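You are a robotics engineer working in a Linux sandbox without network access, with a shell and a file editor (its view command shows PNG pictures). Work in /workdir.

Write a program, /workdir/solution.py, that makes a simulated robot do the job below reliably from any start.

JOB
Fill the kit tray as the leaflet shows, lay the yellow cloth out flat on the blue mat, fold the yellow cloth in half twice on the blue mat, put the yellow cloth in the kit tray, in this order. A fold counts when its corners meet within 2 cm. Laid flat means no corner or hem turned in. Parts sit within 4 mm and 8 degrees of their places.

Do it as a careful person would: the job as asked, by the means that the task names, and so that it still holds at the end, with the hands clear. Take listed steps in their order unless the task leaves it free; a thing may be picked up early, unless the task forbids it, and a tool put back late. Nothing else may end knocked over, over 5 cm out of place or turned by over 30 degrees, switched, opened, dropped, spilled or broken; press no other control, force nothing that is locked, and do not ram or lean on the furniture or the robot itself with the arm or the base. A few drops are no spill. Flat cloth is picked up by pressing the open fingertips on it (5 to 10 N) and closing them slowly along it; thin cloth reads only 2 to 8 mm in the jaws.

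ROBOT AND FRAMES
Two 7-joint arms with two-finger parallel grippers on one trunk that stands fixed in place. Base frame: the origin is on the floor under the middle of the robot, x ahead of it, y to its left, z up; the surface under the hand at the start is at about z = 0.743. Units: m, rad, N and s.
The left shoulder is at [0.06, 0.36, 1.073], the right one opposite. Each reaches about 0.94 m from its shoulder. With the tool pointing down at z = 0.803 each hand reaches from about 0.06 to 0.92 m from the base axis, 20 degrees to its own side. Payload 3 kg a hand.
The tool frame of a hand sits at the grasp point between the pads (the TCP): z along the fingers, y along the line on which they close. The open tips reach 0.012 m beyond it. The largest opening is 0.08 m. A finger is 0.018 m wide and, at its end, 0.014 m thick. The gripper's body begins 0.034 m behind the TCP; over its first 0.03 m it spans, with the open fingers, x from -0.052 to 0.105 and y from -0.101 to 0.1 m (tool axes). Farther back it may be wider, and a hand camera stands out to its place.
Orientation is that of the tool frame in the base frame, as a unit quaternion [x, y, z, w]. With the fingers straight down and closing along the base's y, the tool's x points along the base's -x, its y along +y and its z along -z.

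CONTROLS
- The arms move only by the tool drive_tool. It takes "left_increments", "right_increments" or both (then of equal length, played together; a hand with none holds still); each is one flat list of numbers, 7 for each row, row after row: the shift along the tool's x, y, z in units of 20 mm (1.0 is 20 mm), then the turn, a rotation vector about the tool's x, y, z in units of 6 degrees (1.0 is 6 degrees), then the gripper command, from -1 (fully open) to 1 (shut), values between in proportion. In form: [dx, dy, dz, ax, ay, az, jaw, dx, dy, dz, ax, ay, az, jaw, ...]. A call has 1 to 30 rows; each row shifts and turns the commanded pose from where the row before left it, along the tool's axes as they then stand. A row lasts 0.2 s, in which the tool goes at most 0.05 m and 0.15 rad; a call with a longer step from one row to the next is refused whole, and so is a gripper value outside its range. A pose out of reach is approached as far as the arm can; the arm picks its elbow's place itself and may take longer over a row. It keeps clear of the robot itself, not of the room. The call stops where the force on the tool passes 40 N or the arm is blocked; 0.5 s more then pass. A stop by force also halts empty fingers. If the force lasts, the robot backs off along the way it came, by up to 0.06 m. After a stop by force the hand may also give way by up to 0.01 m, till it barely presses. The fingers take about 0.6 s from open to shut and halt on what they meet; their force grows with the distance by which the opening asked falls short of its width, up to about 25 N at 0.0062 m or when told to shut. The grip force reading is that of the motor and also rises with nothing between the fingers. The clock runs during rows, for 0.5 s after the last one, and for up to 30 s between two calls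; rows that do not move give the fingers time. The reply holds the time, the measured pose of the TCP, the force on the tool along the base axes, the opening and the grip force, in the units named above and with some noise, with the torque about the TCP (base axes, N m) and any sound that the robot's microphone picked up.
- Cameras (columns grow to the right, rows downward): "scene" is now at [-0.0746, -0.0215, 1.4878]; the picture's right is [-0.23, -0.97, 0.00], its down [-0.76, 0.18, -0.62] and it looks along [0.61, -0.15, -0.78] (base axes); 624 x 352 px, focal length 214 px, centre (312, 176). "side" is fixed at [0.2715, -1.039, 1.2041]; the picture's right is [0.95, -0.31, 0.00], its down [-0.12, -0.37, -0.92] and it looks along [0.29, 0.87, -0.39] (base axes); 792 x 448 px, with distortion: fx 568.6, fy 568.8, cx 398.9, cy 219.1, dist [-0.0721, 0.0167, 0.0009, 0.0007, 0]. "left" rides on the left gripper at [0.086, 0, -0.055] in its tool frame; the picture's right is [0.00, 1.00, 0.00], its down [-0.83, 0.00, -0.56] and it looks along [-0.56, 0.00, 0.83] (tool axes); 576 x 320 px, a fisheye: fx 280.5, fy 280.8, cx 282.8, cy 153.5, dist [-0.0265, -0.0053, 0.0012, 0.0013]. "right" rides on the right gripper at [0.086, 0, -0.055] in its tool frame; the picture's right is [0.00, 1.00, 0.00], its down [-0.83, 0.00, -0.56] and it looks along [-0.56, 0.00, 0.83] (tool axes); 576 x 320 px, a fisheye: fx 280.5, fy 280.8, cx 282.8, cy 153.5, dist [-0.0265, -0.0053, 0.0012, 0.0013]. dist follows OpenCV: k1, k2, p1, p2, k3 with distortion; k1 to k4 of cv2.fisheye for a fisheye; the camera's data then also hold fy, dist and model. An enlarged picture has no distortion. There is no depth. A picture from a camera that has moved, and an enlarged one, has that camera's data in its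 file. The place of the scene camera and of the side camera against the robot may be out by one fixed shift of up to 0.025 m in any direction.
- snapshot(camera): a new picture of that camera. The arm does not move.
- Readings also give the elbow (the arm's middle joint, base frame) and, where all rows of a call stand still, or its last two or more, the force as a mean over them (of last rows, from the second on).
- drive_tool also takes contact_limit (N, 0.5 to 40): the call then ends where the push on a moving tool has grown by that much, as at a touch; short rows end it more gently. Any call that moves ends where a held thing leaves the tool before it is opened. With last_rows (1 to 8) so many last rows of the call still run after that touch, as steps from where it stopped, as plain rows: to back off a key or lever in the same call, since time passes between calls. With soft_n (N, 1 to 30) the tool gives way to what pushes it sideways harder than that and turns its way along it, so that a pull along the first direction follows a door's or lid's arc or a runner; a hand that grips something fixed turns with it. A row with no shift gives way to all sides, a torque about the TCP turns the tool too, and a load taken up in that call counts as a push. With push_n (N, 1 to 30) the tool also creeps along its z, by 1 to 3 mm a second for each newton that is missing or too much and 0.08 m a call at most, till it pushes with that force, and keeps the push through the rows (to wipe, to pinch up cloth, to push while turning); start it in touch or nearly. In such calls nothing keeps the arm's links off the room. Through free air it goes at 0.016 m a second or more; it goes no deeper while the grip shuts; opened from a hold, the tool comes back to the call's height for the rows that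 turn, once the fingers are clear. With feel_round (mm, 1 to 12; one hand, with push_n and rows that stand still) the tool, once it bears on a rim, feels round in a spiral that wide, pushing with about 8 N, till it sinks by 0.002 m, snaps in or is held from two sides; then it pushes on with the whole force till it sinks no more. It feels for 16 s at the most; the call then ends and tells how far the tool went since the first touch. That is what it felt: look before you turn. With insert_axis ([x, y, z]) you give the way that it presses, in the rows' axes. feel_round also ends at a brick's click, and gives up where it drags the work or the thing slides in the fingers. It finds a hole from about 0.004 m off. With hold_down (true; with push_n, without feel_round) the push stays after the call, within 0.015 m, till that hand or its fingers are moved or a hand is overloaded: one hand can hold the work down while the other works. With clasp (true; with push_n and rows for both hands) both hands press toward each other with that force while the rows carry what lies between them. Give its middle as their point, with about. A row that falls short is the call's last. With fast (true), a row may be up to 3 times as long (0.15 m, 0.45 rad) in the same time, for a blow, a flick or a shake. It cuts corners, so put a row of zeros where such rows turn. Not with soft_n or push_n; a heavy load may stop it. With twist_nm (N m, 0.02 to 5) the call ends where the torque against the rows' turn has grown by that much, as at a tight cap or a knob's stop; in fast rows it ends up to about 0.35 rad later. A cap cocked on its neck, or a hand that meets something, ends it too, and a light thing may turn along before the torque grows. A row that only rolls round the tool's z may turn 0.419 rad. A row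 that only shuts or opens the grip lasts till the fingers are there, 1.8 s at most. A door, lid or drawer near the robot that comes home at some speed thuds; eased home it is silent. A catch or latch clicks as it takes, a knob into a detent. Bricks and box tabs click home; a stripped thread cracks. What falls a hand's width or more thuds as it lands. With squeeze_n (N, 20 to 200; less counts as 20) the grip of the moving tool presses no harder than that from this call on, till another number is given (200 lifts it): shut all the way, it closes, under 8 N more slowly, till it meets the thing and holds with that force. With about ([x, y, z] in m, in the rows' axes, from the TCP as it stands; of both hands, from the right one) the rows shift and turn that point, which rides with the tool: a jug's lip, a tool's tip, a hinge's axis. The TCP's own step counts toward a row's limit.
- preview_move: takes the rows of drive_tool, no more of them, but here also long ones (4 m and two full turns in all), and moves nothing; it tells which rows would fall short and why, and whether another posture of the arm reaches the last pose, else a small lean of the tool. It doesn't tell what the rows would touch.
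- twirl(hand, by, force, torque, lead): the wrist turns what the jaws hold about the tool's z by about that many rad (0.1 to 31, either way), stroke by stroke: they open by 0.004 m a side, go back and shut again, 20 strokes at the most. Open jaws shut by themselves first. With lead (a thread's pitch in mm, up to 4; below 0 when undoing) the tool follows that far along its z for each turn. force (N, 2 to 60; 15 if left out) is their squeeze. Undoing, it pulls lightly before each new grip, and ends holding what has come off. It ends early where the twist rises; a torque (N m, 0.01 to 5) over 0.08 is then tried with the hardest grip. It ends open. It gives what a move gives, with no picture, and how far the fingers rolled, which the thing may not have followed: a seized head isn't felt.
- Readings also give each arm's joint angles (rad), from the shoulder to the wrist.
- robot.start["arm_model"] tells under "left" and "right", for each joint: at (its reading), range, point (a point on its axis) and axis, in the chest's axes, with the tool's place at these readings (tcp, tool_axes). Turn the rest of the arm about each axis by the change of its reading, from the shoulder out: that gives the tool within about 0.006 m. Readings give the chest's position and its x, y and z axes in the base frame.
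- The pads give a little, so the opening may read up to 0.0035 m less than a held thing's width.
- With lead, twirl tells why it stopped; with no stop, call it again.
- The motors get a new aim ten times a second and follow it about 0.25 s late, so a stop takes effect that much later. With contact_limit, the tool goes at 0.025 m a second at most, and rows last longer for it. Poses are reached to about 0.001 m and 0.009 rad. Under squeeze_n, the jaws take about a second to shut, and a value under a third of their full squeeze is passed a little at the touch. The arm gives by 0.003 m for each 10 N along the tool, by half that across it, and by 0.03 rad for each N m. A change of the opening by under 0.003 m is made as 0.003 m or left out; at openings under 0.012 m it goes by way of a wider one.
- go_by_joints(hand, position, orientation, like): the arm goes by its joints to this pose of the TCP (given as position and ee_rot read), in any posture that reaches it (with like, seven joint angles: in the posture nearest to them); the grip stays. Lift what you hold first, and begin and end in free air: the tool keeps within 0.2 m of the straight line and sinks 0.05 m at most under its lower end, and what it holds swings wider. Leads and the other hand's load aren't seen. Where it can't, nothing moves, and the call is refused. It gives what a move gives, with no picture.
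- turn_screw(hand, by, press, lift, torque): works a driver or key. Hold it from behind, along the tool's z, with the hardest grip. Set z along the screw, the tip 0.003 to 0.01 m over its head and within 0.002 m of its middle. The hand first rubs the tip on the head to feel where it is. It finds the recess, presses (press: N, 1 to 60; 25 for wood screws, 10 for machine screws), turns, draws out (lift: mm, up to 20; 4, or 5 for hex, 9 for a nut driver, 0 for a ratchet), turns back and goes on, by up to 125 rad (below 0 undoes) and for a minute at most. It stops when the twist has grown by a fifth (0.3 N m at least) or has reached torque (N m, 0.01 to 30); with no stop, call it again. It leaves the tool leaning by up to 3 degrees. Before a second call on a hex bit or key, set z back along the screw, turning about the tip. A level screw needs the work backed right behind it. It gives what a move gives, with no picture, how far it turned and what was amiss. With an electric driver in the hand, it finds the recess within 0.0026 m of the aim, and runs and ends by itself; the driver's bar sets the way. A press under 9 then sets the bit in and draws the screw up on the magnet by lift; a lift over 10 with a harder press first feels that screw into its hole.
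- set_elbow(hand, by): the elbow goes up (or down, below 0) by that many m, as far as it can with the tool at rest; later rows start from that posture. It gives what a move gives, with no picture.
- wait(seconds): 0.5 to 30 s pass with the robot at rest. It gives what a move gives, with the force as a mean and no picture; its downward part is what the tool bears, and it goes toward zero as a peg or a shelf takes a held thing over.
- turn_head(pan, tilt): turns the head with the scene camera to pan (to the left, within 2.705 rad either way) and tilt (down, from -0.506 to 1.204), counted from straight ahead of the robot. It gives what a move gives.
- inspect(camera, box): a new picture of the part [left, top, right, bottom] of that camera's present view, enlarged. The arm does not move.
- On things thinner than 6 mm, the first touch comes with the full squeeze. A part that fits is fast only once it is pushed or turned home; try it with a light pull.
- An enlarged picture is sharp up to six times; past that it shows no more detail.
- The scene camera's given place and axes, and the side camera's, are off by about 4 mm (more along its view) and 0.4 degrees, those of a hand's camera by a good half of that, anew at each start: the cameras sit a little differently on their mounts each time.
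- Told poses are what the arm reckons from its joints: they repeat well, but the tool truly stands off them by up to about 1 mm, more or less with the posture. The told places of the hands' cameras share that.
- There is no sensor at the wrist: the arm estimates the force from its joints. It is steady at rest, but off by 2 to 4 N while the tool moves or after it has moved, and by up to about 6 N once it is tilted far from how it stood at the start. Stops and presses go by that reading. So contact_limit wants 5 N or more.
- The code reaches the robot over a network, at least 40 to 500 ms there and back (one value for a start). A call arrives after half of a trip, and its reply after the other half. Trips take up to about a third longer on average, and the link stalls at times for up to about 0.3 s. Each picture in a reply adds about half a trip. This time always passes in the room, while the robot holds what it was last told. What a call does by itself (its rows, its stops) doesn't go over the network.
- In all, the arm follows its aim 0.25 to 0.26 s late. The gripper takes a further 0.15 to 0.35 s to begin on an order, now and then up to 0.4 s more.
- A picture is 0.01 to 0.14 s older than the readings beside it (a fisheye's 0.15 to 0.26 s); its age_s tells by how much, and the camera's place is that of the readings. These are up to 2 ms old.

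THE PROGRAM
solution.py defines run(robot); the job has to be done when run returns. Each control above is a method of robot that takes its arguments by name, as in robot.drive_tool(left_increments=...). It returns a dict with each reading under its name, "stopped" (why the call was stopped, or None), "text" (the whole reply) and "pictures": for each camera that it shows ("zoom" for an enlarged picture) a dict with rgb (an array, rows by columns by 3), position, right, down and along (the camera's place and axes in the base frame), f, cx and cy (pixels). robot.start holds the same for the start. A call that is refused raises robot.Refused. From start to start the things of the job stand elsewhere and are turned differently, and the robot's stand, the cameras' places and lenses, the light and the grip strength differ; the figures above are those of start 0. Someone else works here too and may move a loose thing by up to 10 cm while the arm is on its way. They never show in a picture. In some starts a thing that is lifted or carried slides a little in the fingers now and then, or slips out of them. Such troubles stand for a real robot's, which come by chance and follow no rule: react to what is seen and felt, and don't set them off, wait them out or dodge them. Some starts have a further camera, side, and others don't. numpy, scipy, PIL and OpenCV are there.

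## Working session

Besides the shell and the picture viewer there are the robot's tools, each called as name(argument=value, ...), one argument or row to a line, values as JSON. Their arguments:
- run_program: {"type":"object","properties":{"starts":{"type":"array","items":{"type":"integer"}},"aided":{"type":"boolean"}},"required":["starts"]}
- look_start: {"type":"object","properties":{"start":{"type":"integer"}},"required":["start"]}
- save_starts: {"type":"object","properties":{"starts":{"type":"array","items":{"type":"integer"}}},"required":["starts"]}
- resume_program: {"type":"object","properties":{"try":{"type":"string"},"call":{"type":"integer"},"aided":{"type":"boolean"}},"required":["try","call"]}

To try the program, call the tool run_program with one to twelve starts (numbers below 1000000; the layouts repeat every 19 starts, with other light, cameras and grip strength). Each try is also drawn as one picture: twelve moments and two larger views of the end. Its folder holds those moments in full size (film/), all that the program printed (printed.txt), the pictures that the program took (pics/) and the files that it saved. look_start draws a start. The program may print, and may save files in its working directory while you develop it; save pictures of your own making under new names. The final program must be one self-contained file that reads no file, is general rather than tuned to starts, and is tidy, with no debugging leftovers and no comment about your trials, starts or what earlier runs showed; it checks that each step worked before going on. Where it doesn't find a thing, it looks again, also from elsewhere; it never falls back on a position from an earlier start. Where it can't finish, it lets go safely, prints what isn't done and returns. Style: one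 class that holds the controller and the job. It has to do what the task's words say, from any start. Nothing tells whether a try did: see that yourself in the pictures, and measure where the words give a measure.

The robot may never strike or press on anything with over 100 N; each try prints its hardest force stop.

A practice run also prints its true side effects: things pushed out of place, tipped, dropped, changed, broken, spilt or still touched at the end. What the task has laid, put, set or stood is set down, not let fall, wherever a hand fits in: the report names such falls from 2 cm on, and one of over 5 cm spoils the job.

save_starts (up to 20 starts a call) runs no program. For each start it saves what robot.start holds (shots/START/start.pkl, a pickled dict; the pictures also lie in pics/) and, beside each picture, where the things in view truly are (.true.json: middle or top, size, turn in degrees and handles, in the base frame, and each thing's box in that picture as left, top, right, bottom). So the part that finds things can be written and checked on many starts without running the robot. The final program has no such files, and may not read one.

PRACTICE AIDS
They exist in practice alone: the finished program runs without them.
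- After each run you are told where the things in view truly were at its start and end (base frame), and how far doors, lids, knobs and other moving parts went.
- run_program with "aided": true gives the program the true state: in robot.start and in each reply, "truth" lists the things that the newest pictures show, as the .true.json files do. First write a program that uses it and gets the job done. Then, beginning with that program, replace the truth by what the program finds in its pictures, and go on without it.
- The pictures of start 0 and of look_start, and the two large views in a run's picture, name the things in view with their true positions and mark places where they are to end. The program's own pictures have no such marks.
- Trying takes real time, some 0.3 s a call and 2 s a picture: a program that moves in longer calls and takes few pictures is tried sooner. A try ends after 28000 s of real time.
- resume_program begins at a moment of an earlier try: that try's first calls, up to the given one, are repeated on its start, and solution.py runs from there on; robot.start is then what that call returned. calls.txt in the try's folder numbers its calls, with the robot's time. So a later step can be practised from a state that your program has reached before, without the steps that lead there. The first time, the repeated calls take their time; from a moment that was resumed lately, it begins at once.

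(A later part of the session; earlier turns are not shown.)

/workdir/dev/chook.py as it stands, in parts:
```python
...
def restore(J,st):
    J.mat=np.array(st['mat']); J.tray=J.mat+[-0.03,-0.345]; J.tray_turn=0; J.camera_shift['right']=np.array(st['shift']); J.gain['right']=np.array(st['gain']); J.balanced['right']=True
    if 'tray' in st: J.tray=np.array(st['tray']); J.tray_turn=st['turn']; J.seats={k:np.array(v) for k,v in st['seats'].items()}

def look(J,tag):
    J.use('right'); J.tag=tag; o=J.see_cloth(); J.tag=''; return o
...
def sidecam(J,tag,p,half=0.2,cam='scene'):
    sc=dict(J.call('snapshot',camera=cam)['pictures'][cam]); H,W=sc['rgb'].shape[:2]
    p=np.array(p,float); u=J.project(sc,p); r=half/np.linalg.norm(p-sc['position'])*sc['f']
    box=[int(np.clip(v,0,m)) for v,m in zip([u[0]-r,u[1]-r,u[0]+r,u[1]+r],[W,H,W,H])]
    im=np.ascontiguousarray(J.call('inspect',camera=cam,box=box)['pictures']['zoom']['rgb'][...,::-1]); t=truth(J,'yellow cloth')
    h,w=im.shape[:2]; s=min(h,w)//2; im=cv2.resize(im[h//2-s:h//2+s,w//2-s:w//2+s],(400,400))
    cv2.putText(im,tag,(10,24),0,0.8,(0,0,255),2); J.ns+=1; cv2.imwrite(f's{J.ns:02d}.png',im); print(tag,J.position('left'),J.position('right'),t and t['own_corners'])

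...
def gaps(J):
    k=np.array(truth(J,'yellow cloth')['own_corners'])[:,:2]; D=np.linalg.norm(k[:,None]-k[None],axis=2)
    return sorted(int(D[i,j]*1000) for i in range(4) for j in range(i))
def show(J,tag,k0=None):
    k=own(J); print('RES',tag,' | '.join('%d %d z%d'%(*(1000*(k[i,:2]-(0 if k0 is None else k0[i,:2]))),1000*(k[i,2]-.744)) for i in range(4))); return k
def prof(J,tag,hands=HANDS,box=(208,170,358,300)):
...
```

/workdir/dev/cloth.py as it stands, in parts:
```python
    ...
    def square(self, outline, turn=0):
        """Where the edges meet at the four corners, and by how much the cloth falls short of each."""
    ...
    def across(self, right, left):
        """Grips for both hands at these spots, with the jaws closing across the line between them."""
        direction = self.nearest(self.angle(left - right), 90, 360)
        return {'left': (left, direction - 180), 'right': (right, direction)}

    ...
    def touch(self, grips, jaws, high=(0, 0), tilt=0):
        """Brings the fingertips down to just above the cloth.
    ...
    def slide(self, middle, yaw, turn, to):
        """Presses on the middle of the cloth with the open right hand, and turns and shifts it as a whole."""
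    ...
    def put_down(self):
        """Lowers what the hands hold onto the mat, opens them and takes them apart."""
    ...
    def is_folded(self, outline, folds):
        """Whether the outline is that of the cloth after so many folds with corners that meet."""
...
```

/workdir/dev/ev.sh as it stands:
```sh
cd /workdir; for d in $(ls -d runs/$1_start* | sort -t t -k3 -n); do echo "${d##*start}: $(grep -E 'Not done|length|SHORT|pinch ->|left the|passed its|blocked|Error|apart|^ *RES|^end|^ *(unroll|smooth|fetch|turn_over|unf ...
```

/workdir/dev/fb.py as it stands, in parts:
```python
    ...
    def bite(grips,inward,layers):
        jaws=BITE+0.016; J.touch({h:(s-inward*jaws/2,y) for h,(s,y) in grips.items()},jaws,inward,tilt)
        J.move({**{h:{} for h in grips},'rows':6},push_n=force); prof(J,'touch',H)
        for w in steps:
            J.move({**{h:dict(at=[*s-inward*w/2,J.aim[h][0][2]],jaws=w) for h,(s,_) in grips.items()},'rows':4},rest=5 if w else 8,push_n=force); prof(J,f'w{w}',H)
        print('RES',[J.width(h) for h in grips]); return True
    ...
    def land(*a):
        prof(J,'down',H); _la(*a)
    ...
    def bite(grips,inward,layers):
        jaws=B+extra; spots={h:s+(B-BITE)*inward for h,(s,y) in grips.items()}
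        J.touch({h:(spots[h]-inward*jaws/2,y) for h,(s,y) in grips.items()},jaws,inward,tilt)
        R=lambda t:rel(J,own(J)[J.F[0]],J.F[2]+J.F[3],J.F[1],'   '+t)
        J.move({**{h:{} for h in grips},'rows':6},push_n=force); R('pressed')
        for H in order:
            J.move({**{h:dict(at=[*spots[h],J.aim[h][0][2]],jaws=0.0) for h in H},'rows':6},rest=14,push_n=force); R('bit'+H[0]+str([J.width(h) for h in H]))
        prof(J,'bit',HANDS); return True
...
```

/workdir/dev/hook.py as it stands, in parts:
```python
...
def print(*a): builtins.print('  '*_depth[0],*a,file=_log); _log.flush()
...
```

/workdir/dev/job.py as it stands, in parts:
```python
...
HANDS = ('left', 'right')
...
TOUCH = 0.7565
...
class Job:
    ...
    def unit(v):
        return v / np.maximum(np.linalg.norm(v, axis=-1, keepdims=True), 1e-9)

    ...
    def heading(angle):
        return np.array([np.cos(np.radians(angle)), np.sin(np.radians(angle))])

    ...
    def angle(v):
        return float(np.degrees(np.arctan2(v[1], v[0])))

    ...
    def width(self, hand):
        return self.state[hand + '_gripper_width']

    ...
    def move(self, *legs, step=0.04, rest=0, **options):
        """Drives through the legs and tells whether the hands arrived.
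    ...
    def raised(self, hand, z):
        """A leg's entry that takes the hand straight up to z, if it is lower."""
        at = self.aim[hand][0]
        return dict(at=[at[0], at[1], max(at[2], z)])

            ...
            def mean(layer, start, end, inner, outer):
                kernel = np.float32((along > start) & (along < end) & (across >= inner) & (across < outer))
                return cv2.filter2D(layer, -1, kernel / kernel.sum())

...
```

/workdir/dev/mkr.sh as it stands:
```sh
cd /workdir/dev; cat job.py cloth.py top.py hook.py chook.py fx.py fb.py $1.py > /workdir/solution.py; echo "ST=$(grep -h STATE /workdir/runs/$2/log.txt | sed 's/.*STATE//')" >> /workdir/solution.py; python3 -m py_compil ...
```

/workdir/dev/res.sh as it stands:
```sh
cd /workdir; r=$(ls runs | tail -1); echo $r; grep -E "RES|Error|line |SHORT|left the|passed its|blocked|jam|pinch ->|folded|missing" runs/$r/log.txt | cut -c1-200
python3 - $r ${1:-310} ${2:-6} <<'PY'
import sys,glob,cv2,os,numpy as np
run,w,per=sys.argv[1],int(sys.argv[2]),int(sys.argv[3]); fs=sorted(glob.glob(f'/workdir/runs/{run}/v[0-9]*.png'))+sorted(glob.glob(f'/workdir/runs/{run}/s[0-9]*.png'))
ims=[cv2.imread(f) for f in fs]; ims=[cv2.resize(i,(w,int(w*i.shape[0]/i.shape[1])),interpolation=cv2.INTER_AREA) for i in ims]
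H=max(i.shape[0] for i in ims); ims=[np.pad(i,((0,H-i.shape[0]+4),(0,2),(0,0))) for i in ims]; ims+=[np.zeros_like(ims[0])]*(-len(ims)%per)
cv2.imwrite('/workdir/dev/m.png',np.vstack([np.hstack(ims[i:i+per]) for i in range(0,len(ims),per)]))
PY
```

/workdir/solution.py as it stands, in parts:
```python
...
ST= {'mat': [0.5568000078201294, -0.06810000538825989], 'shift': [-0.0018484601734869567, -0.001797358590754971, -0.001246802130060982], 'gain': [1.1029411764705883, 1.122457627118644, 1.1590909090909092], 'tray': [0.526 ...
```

View /workdir/dev/m.png

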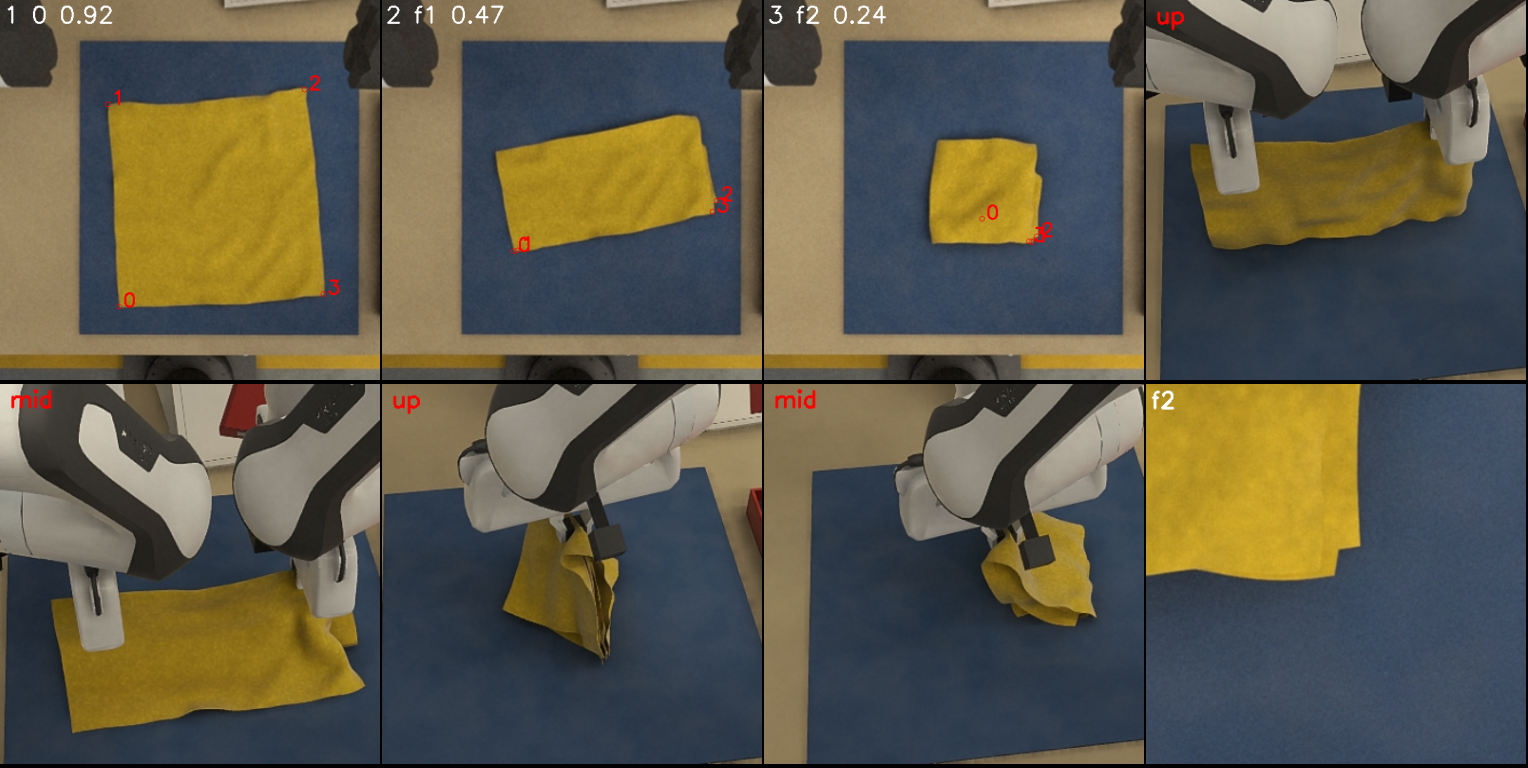

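```bash
cd /workdir; cat >> dev/fb.py <<'EOF'
def hp(J,grips,jaws,force):
    H=list(grips); J.touch(grips,jaws); J.move({**{h:{} for h in H},'rows':5},{**{h:dict(jaws=0.0) for h in H},'rows':6},rest=7,push_n=force)
    show(J,'pinched '+str([J.width(h) for h in H]))
PATHS={'slow':([(-0.17,0.15),(-0.17,0.135),(-0.11,0.10),(-0.05,0.055),(-0.015,0.02),(0,0.005)],False),
       'shallow':([(-0.26,0.16),(-0.26,0.135),(-0.16,0.105),(-0.08,0.07),(-0.02,0.025),(0,0.005)],False),
       'fast':([(-0.30,0.16),(-0.17,0.125),(-0.06,0.06),(-0.01,0.02),(0,0.008),(0,0.005)],True),
       'swing':([(-0.08,0.15),(-0.21,0.15),(-0.09,0.09),(-0.01,0.025),(0,0.01),(0,0.005)],True)}
def drape(J,H,end,fw,name,roll=0,cam=False,dz=0.0):
    path,fast=PATHS[name]; mid=np.mean([J.aim[h][0][:2] for h in H],0); off={h:J.aim[h][0][:2]-mid for h in H}
    legs=[{h:dict(at=[*end+off[h]+a*fw,TOUCH+0.003+r+dz*(r>0.04)],roll=roll*(J.heading(J.aim[h][1][0]+90)@fw)*(r>0.03)) for h in H} for a,r in path]
    J.move({h:J.raised(h,TOUCH+0.165) for h in H},legs[0],step=0.03,rest=2); show(J,'  up')
    if cam: sidecam(J,'up',[*end+path[0][0]*fw,0.84],0.17)
    if fast: J.move(*[dict(l,rows=1) for l in legs[1:]],fast=True)
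    else: J.move(*legs[1:],step=0.04)
    show(J,'  down'); print('RES',name,roll,gaps(J),J.ncall); sidecam(J,name,[*end-0.06*fw,0.76],0.14)
EOF
cat > dev/d3.py <<'EOF'
def dev(J):
    restore(J,ST); o=look(J,"0")
    P=J.square(o)[0]; a=J.angle(P[3]+P[2]-P[0]-P[1]); J.slide(P.mean(0),a-90,180-a,J.mat+[-0.01,0]); o=look(J,'spun'); show(J,'spun')
    nr,fr,fl,nl=J.square(o)[0]; r,l=(nr+fr)/2,(nl+fl)/2; al=J.unit(l-r); c=(r+l)/2; fw=J.heading(J.angle(al)-90)
    hp(J,J.across(c-0.056*al,c+0.056*al),0.07,11)
    for n in ('slow','fast','swing','shallow'): drape(J,HANDS,J.mat+[0.13,0],fw,n,cam=n=='slow')
    J.land(fw,{h:0.005 for h in HANDS}); J.put_down(); show(J,'free'); o=look(J,'f2'); print('RES f2',J.is_folded(o,2),gaps(J),J.ncall)
    nr,fr,fl,nl=J.square(o)[0]; back=J.unit(nr+nl-fr-fl); J.bite({'right':((fr+fl)/2+0.04*back,J.angle(back)%360-90)},back); show(J,'bitten'); prof(J,'bite',('right',),(143,120,423,310))
    for n in ('slow','fast'): drape(J,('right',),J.mat+[0.13,0],fw,n,cam=n=='slow')
    J.land(fw,{'right':0.005}); J.put_down(); show(J,'free'); o=look(J,'again'); print('RES again',J.is_folded(o,2),gaps(J),J.ncall)
EOF
sh dev/mkr.sh d3 048_start32
```

```text
(no output)
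```

resume_program(
  try="074_start32",
  call=226,
  aided=true,
)

```text
start 32: the program ran to its end; ended at 596 s after 79 calls; force stops 0; side effects: none; picture: runs/075_start32/film.png
truly, at the start (base frame, m): green service fuse middle [0.515, 0.286, 0.765], turned -145.0 degrees; red service fuse middle [0.492, 0.34, 0.765], turned 35.0 degrees; blue service fuse middle [0.385, 0.276, 0.765], turned 121.0 degrees; yellow service fuse middle [0.453, 0.168, 0.765], turned 53.0 degrees; purple tape roll middle [0.441, 0.429, 0.749], turned -129.0 degrees; yellow cloth middle [0.649, 0.293, 0.757], its own corners [[0.666, 0.39, 0.741], [0.646, 0.3, 0.741], [0.603, 0.157, 0.741], [0.578, 0.321, 0.742]], 26% lying open; blue mat top [0.56, -0.07, 0.743], turned -90.0 degrees; kit tray top [0.49, -0.415, 0.744], turned -90.0 degrees; service kit leaflet middle [0.933, -0.275, 0.873], turned -84.0 degrees; kit tray middle [0.53, -0.415, 0.76], turned -90.0 degrees
truly, at the end (base frame, m): green service fuse middle [0.639, -0.328, 0.769], turned -118.0 degrees; red service fuse middle [0.639, -0.361, 0.769], turned 64.0 degrees; blue service fuse middle [0.64, -0.396, 0.769], turned 129.0 degrees; yellow service fuse middle [0.639, -0.429, 0.769], turned 70.0 degrees; purple tape roll middle [0.639, -0.486, 0.771], turned -102.0 degrees; yellow cloth middle [0.665, -0.062, 0.747], its own corners [[0.59, -0.117, 0.75], [0.591, -0.118, 0.749], [0.563, -0.096, 0.744], [0.581, -0.118, 0.744]], 27% lying open; blue mat top [0.56, -0.07, 0.743], turned -90.0 degrees; kit tray top [0.49, -0.415, 0.744], turned -90.0 degrees
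```

```bash
cd /workdir; sh dev/res.sh 320 5
```

```text
075_start32
 RES spun 397 -135 z0 | 402 -135 z0 | 692 -137 z0 | 682 -150 z4
 RES pinched [0.0034, 0.0034] 431 -140 z0 | 434 -139 z0 | 667 -135 z0 | 654 -147 z5
 RES   up 501 -123 z31 | 502 -123 z32 | 511 -79 z8 | 516 -111 z34
 RES   down 567 -135 z0 | 570 -133 z0 | 552 -86 z3 | 583 -115 z-1
 RES slow 0 [3, 22, 25, 42, 50, 51] 17
 RES   up 368 -110 z44 | 369 -111 z45 | 372 -69 z22 | 384 -100 z47
 RES   down 571 -136 z0 | 573 -134 z0 | 550 -91 z2 | 582 -119 z0
 RES fast 0 [2, 17, 20, 42, 48, 49] 23
 RES   up 592 -127 z34 | 593 -127 z34 | 596 -88 z10 | 603 -123 z37
 RES   down 574 -137 z0 | 576 -136 z0 | 551 -97 z2 | 582 -129 z0
 RES swing 0 [2, 9, 11, 44, 46, 46] 29
 RES   up 412 -114 z44 | 413 -114 z44 | 414 -76 z21 | 419 -111 z48
 RES   down 574 -138 z1 | 576 -136 z0 | 550 -100 z2 | 581 -133 z0
 RES shallow 0 [2, 5, 8, 44, 44, 45] 35
 SHORT {left:{at:(0.7453,-0.01464,0.7635)},right:{at:(0.7423,-0.1309,0.7635)}} [0.7247, -0.0128, 0.7625] [0.7259, -0.1296, 0.7639]
 RES free 579 -129 z1 | 581 -129 z0 | 554 -91 z2 | 583 -127 z0
 folded 2 0.1624 0.1781 0.833 [26.  8. -1.  1.] [189. 145. 136. 163.]
 RES f2 False [2, 2, 4, 45, 46, 46] 46
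 jam [0.0077]
 jam [0.0079]
 jam [0.0084]
 pinch -> True [0.0077]
 RES bitten 570 -124 z1 | 572 -123 z0 | 548 -82 z2 | 576 -121 z0
 RES   up 518 -109 z21 | 519 -110 z20 | 543 -83 z0 | 530 -116 z17
 RES   down 567 -119 z2 | 568 -118 z1 | 540 -86 z0 | 566 -121 z0
 RES slow 0 [1, 2, 3, 42, 42, 43] 65
 RES   up 379 -99 z37 | 379 -100 z38 | 397 -87 z9 | 394 -106 z33
 RES   down 572 -118 z5 | 574 -119 z5 | 545 -98 z0 | 565 -119 z0
 RES fast 0 [2, 7, 9, 28, 33, 35] 71
 RES free 590 -117 z6 | 591 -118 z5 | 563 -96 z0 | 581 -118 z0
 folded 2 0.1502 0.1674 0.912 [15.  4.  7.  6.] [170. 148. 155. 147.]
 RES again False [1, 9, 10, 28, 34, 35] 79
```

View /workdir/dev/m.png

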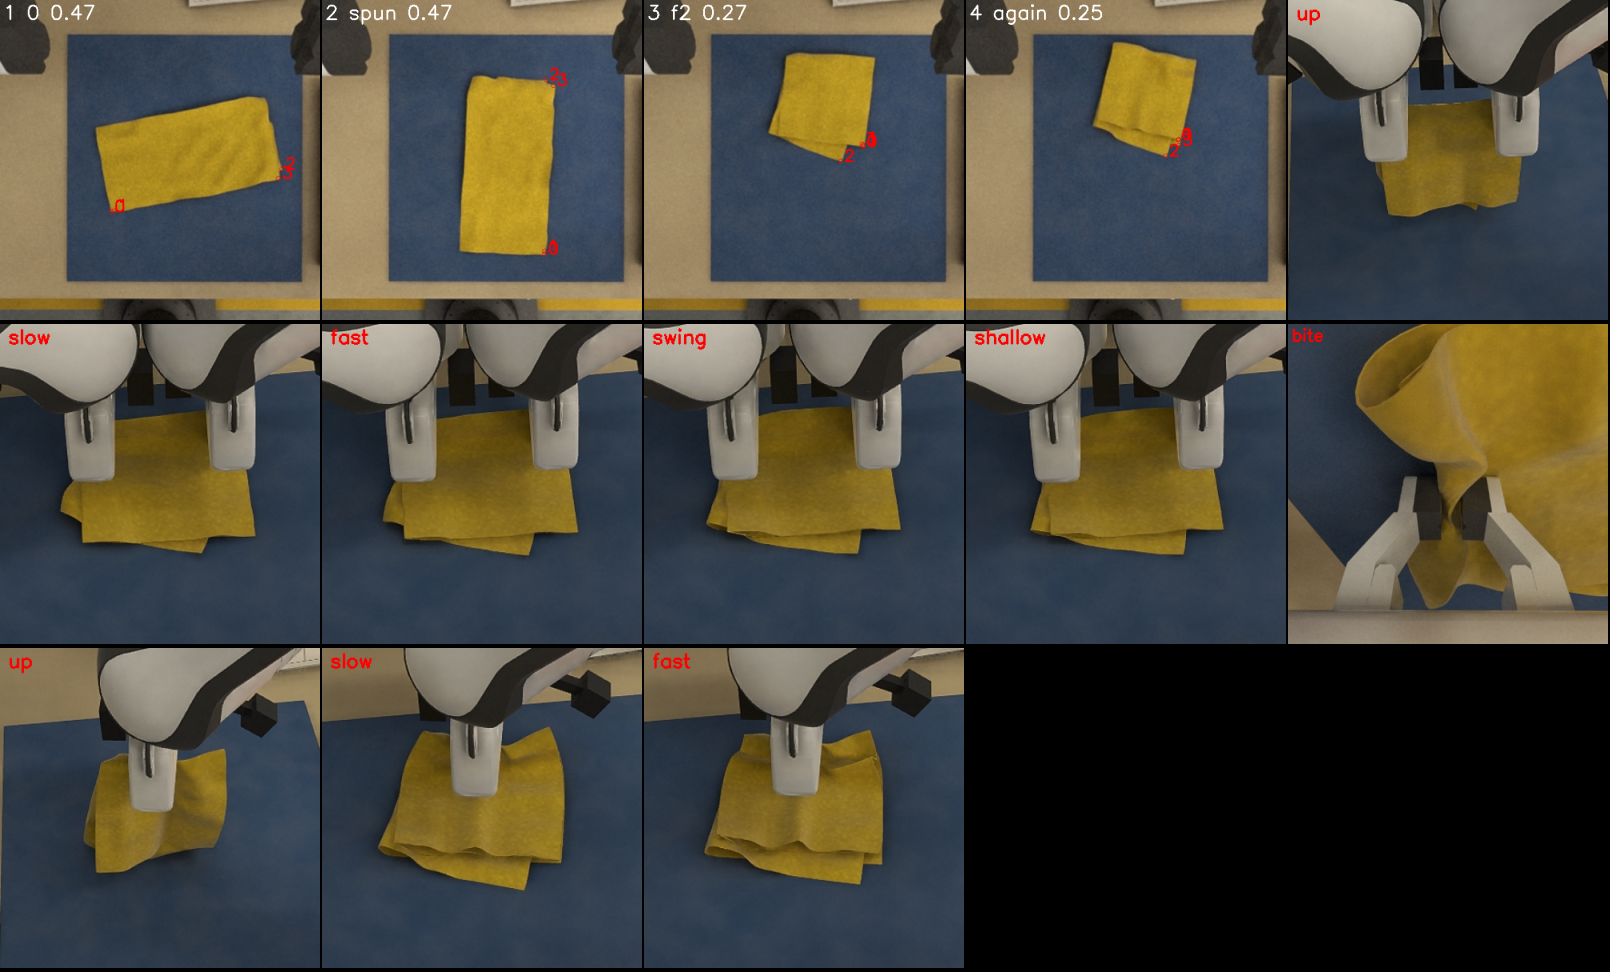

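```bash
cd /workdir; sh dev/ev.sh 048 | cut -c1-700; python3 - <<'EOF'
import glob,cv2,pickle,numpy as np,re
ims=[]
for d in sorted(glob.glob('runs/048_start*')):
    for f in sorted(glob.glob(d+'/o*.pkl')):
        o=pickle.load(open(f,'rb'))
        if o['outline'] is not None and cv2.contourArea(np.float32(o['outline']))/0.09>0.72:
            im=cv2.imread(f.replace('/o','/v').replace('.pkl','.png')); im=cv2.resize(im,(170,170),interpolation=cv2.INTER_AREA); cv2.putText(im,d[-2:]+' %.2f'%o['truth']['lies_open'],(3,166),0,0.5,(255,0,255),1); ims.append(im)
print(len(ims)); per=11; ims+=[np.zeros_like(ims[0])]*(-len(ims)%per)
cv2.imwrite('dev/m.png',np.vstack([np.hstack(ims[i:i+per]) for i in range(0,len(ims),per)]))
EOF
```

```text
19:  kit t 269 c 137 unfold p LOST L0.465 p A35-35F p A24-24F unfold p L0.250 p L0.297 p L0.285 p L0.284 p A246-277T unfold pF[0.0] p L0.267 p L0.306 p L0.292 p A254-301T pF[0.0] p A145-169T fetch p unfold p L0.274 p L0.282 p L0.279 p L0.302 p A261-284T unfold p L0.279 p L0.258 p L0.279 p L0.317 p A259-288T p A162-191T  Not done: lay out, fold and stow the cloth; check the tray (time). 
20:  kit t 304 c 176 unfold p L0.331 p A253-283T unfold p L0.318 p L0.326 p A264-308T pF[0.0] p A182-213T unfold p L0.264 p L0.340 FORCE pF[0.0] LOST p A257-267T p A188-212T turn_over p A235-25F smooth-1 unroll3 smooth1 unroll2 turn_over p LOST unfold p L0.309 p L0.312 p A277-319T p A182-204T unfold p L0.291 p L0.294 p L0.303 p A237-252T p A171-211F unfold p L0.186 p L0.195 p L0.307 p A241-279T p A204-224T  Not done: lay out, fold and stow the cloth; check the tray (time). 
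21:  kit t 222 c 126 unfold p L0.342 p A276-326F p A210-24F turn_over FORCE p A236-25F turn_over p A236-245T  flat 0.96 [284, 282, 280, 283, 396, 403] t 390 c 189  F1 before -42 17 z16 | -34 -24 z0 | 39 22 z0 | 32 -16 z12 p     bitten -1 19 z17 | -9 -17 z13 | 34 25 z0 | 28 -15 z13     down 1 20 z19 | -2 -20 z13 | 37 24 z0 | 43 -9 z10     free 48 20 z0 | 58 -9 z13 | 35 25 z0 | 63 -16 z8  f1 True [8, 13] c 204  F2 before -34 63 z0 | -28 76 z0 | 31 64 z8 | 24 60 z13 p     bitten -7 51 z6 | -14 53 z12 | 39 64 z8 | 32 60 z13     down -151 70 z0 | 7 61 z14 | 39 65 z8 | 33 62 z14     free -164 65 z0 | 14 58 z11 | 41 66 z8 | 35 61 z15  f2 False 205 c 219 unfold p L0.284 p L0.319 p A272-313T p A172-1
22:  kit t 295 c 161 unfold p L0.230 pF[0.0] p L0.208 pF[0.0] p L0.211 p L0.314 p A246-287T p A168-191T turn_over p A229-244F unroll0  flat 0.96 [287, 276, 282, 288, 407, 395] t 581 c 259  F1 before -37 20 z0 | -30 -12 z0 | 31 14 z14 | 31 -8 z16 p     bitten -1 19 z0 | -8 -20 z13 | 28 11 z14 | 28 -11 z16     down 0 21 z1 | 1 -23 z14 | 38 14 z3 | 40 -11 z6     free 33 15 z13 | 17 -22 z6 | 42 13 z1 | 40 -11 z10  f1 True [9, 24] c 273  F2 before -27 65 z1 | -30 56 z13 | 33 38 z6 | 23 61 z10 p     bitten -10 36 z28 | 0 26 z39 | 34 38 z7 | 24 61 z11     down -154 93 z1 | 15 8 z24 | 39 38 z7 | 29 59 z11     free -153 93 z1 | 35 32 z3 | 39 38 z6 | 29 60 z10  f2 False 201 c 286 unfold p L0.321 p L0.
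26:  kit t 214 c 109 unfold p L0.222 p L0.307 p L0.346 p A293-319T p A196-215T turn_over p A243-25F  flat 0.97 [285, 284, 288, 295, 409, 405] t 421 c 184  F1 before -36 22 z9 | -29 -21 z10 | 34 20 z13 | 34 -16 z15 p     bitten -2 20 z10 | -1 -8 z21 | 29 21 z13 | 28 -16 z15     down 2 20 z12 | 1 -9 z22 | 29 20 z13 | 43 -16 z14     free 16 18 z1 | 21 -19 z1 | 37 20 z10 | 46 -16 z12  f1 True [21, 25] c 198  F2 before -33 44 z1 | -34 65 z10 | 33 38 z1 | 31 64 z12 p     bitten -11 19 z24 | -2 49 z30 | 33 36 z1 | 32 62 z13     down 15 26 z29 | 0 24 z0 | 35 35 z2 | 34 61 z12     free 51 29 z8 | 3 27 z2 | 36 35 z1 | 35 61 z11  f2 False 47 c 211 unfold p L0.133 p L0.251 p L0.284 p L0.213 p L0.202 unf
28:  kit t 321 c 176 unfold p L0.269 p SHORT L0.324 SHORT pF[0.0738] SHORT pF[0.0476] SHORT pF[0.0636] unfold p L0.292 p L0.329 p A276-308T p A194-217T unfold p L0.279 p SHORT L0.249 p SHORT L0.227 p L0.212 p SHORT unfold p SHORT unfold p SHORT unfold p SHORT unfold p SHORT unfold p SHORT unfold p SHORT unfold p SHORT unfold p L0.253 p SHORT unfold p SHORT unfold p SHORT  Not done: lay out, fold and stow the cloth; check the tray (time). 
30:  kit t 241 c 122 unfold p L0.214 p L0.224 p L0.341 p A279-313T p A207-24F turn_over FORCE p A245-249F unroll2 smooth-1 smooth1 turn_over FORCE p A240-250F unfold p L0.130 p L0.316 p A257-293T p A168-186T turn_over p A237-242T unroll3 unroll1  flat 0.95 [287, 276, 291, 278, 407, 393] t 749 c 297  F1 before -38 13 z0 | -32 -14 z14 | 39 21 z9 | 30 -18 z19 p     bitten -3 13 z1 | -2 -14 z15 | 36 20 z9 | 25 -20 z17     down 1 13 z2 | 1 -16 z16 | 41 18 z9 | 48 -18 z16     free 27 16 z13 | 49 -9 z5 | 42 19 z5 | 53 -19 z8  f1 True [10, 15] c 311  F2 before -28 70 z5 | -27 55 z13 | 24 60 z5 | 34 63 z8 p     bitten -7 45 z22 | 4 30 z29 | 24 60 z5 | 34 63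 z9     down -161 85 z0 | 4 37 z3 | 25 61 z2
32:  kit t 276 c 148 unfold p L0.233 p L0.373 p A297-340T p A212-238F  flat 0.97 [288, 292, 281, 292, 406, 409] t 414 c 199  F1 before -36 21 z7 | -32 -19 z0 | 36 25 z0 | 35 -25 z0 p     bitten -1 17 z23 | -1 -19 z3 | 29 29 z0 | 34 -22 z0     down 1 15 z24 | 0 -22 z3 | 33 31 z0 | 40 -21 z0     free 29 19 z1 | 23 -23 z12 | 34 30 z0 | 39 -22 z0  f1 True [12, 16] c 214  F2 before -38 64 z0 | -26 59 z1 | 32 66 z0 | 34 50 z12 p     bitten -26 32 z6 | -6 17 z41 | 32 66 z0 | 34 50 z12     down 1 39 z28 | 15 46 z28 | 33 72 z0 | 34 55 z13     free 13 50 z20 | 26 55 z11 | 35 71 z0 | 37 55 z11  f2 True 29 c 227 p  DONE 41 
33:  kit t 222 c 119 unfold p L0.274 p L0.335 p A274-319T SHORT pF[0.0461] SHORT pF[0.0608] SHORT pF[0.0749] SHORT SHORT unfold p L0.365 p A301-331T p A200-213T unfold p L0.351 p A281-275T unfold p L0.194 p L0.295 p L0.314 p A257-301T p A206-24F turn_over FORCE p A208-223F turn_over FORCE p A235-250F turn_over FORCE p A212-227F unroll0 unroll2 turn_over FORCE p A214-229F unroll0 unroll2 turn_over FORCE p A236-25F unroll0 unroll2 turn_over FORCE p A216-230F unfold p L0.346 p A280-328T p A196-216T  Not done: lay out, fold and stow the cloth; check the tray (time). 
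34: LOST LOST LOST LOST  kit t 439 c 255 unfold p L0.325 p A257-306F p A212-235F turn_over p A239-25F smooth-1  flat 1.0 [291, 296, 291, 289, 409, 416] t 586 c 313  F1 before -30 24 z8 | -33 -18 z10 | 39 23 z0 | 37 -24 z1 p     bitten -7 24 z14 | -1 -6 z20 | 35 21 z0 | 31 -24 z1     down 6 25 z16 | 0 -9 z21 | 35 21 z0 | 38 -24 z3     free 18 23 z0 | 26 -18 z3 | 34 21 z0 | 43 -23 z2  f1 True [16, 17] c 327  F2 before -41 50 z0 | -39 66 z0 | 36 68 z2 | 30 51 z3 p     bitten -22 38 z20 | -26 46 z0 | 37 69 z1 | 33 51 z2     down -21 39 z27 | -29 45 z29 | 41 67 z1 | 37 50 z2     free 37 50 z7 | 14 74 z8 | 41 67 z3 | 38 52 z3  f2 True 33 c 340 p  DONE 34 
35:  kit t 287 c 164 unfold p L0.271 p L0.323 p A270-298T p A152-192F unfold p L0.311 p L0.267 p L0.275 p L0.269 p L0.223 unfold p L0.259 p L0.245 p L0.233 p L0.259 p L0.331 p A253-279T unfold p L0.359 p A291-321T p A166-196T unfold p L0.330 p A254-302F p A172-190T unfold p L0.320 p L0.313 pF[0.0] p LOST A230-267T p A24-24F  Not done: lay out, fold and stow the cloth; check the tray (time). 
36:  kit t 209 c 120 unfold p L0.261 p L0.279 p L0.370 pF[0.0] p A294-297T p A214-236T unfold p L0.321 p L0.295 p L0.312 p A247-297F p A24-24F unfold p L0.348 p A273-274T p A171-194T turn_over p A221-234F unroll0 unroll2 turn_over p A222-230T BLOCK unroll3 turn_over SHORT pF[0.0522, 0.0511] unroll3 BLOCK turn_over BLOCK pF[0.0081, 0.0751] BLOCK unroll3 BLOCK turn_over SHORT pF[0.0522, 0.0514] BLOCK BLOCK unroll3 BLOCK turn_over SHORT pF[0.0518, 0.0514] BLOCK BLOCK unroll3 BLOCK turn_over SHORT pF[0.0522, 0.0514] BLOCK unroll3 BLOCK turn_over SHORT pF[0.0522, 0.0514] BLOCK unroll3 BLOCK BLOCK unfold SHORT pF[0.0451] SHORT pF[0.0611] SHORT pF[0.0751] BLOCK unroll3 BLOCK BLOCK turn_over SHORT p
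73
```

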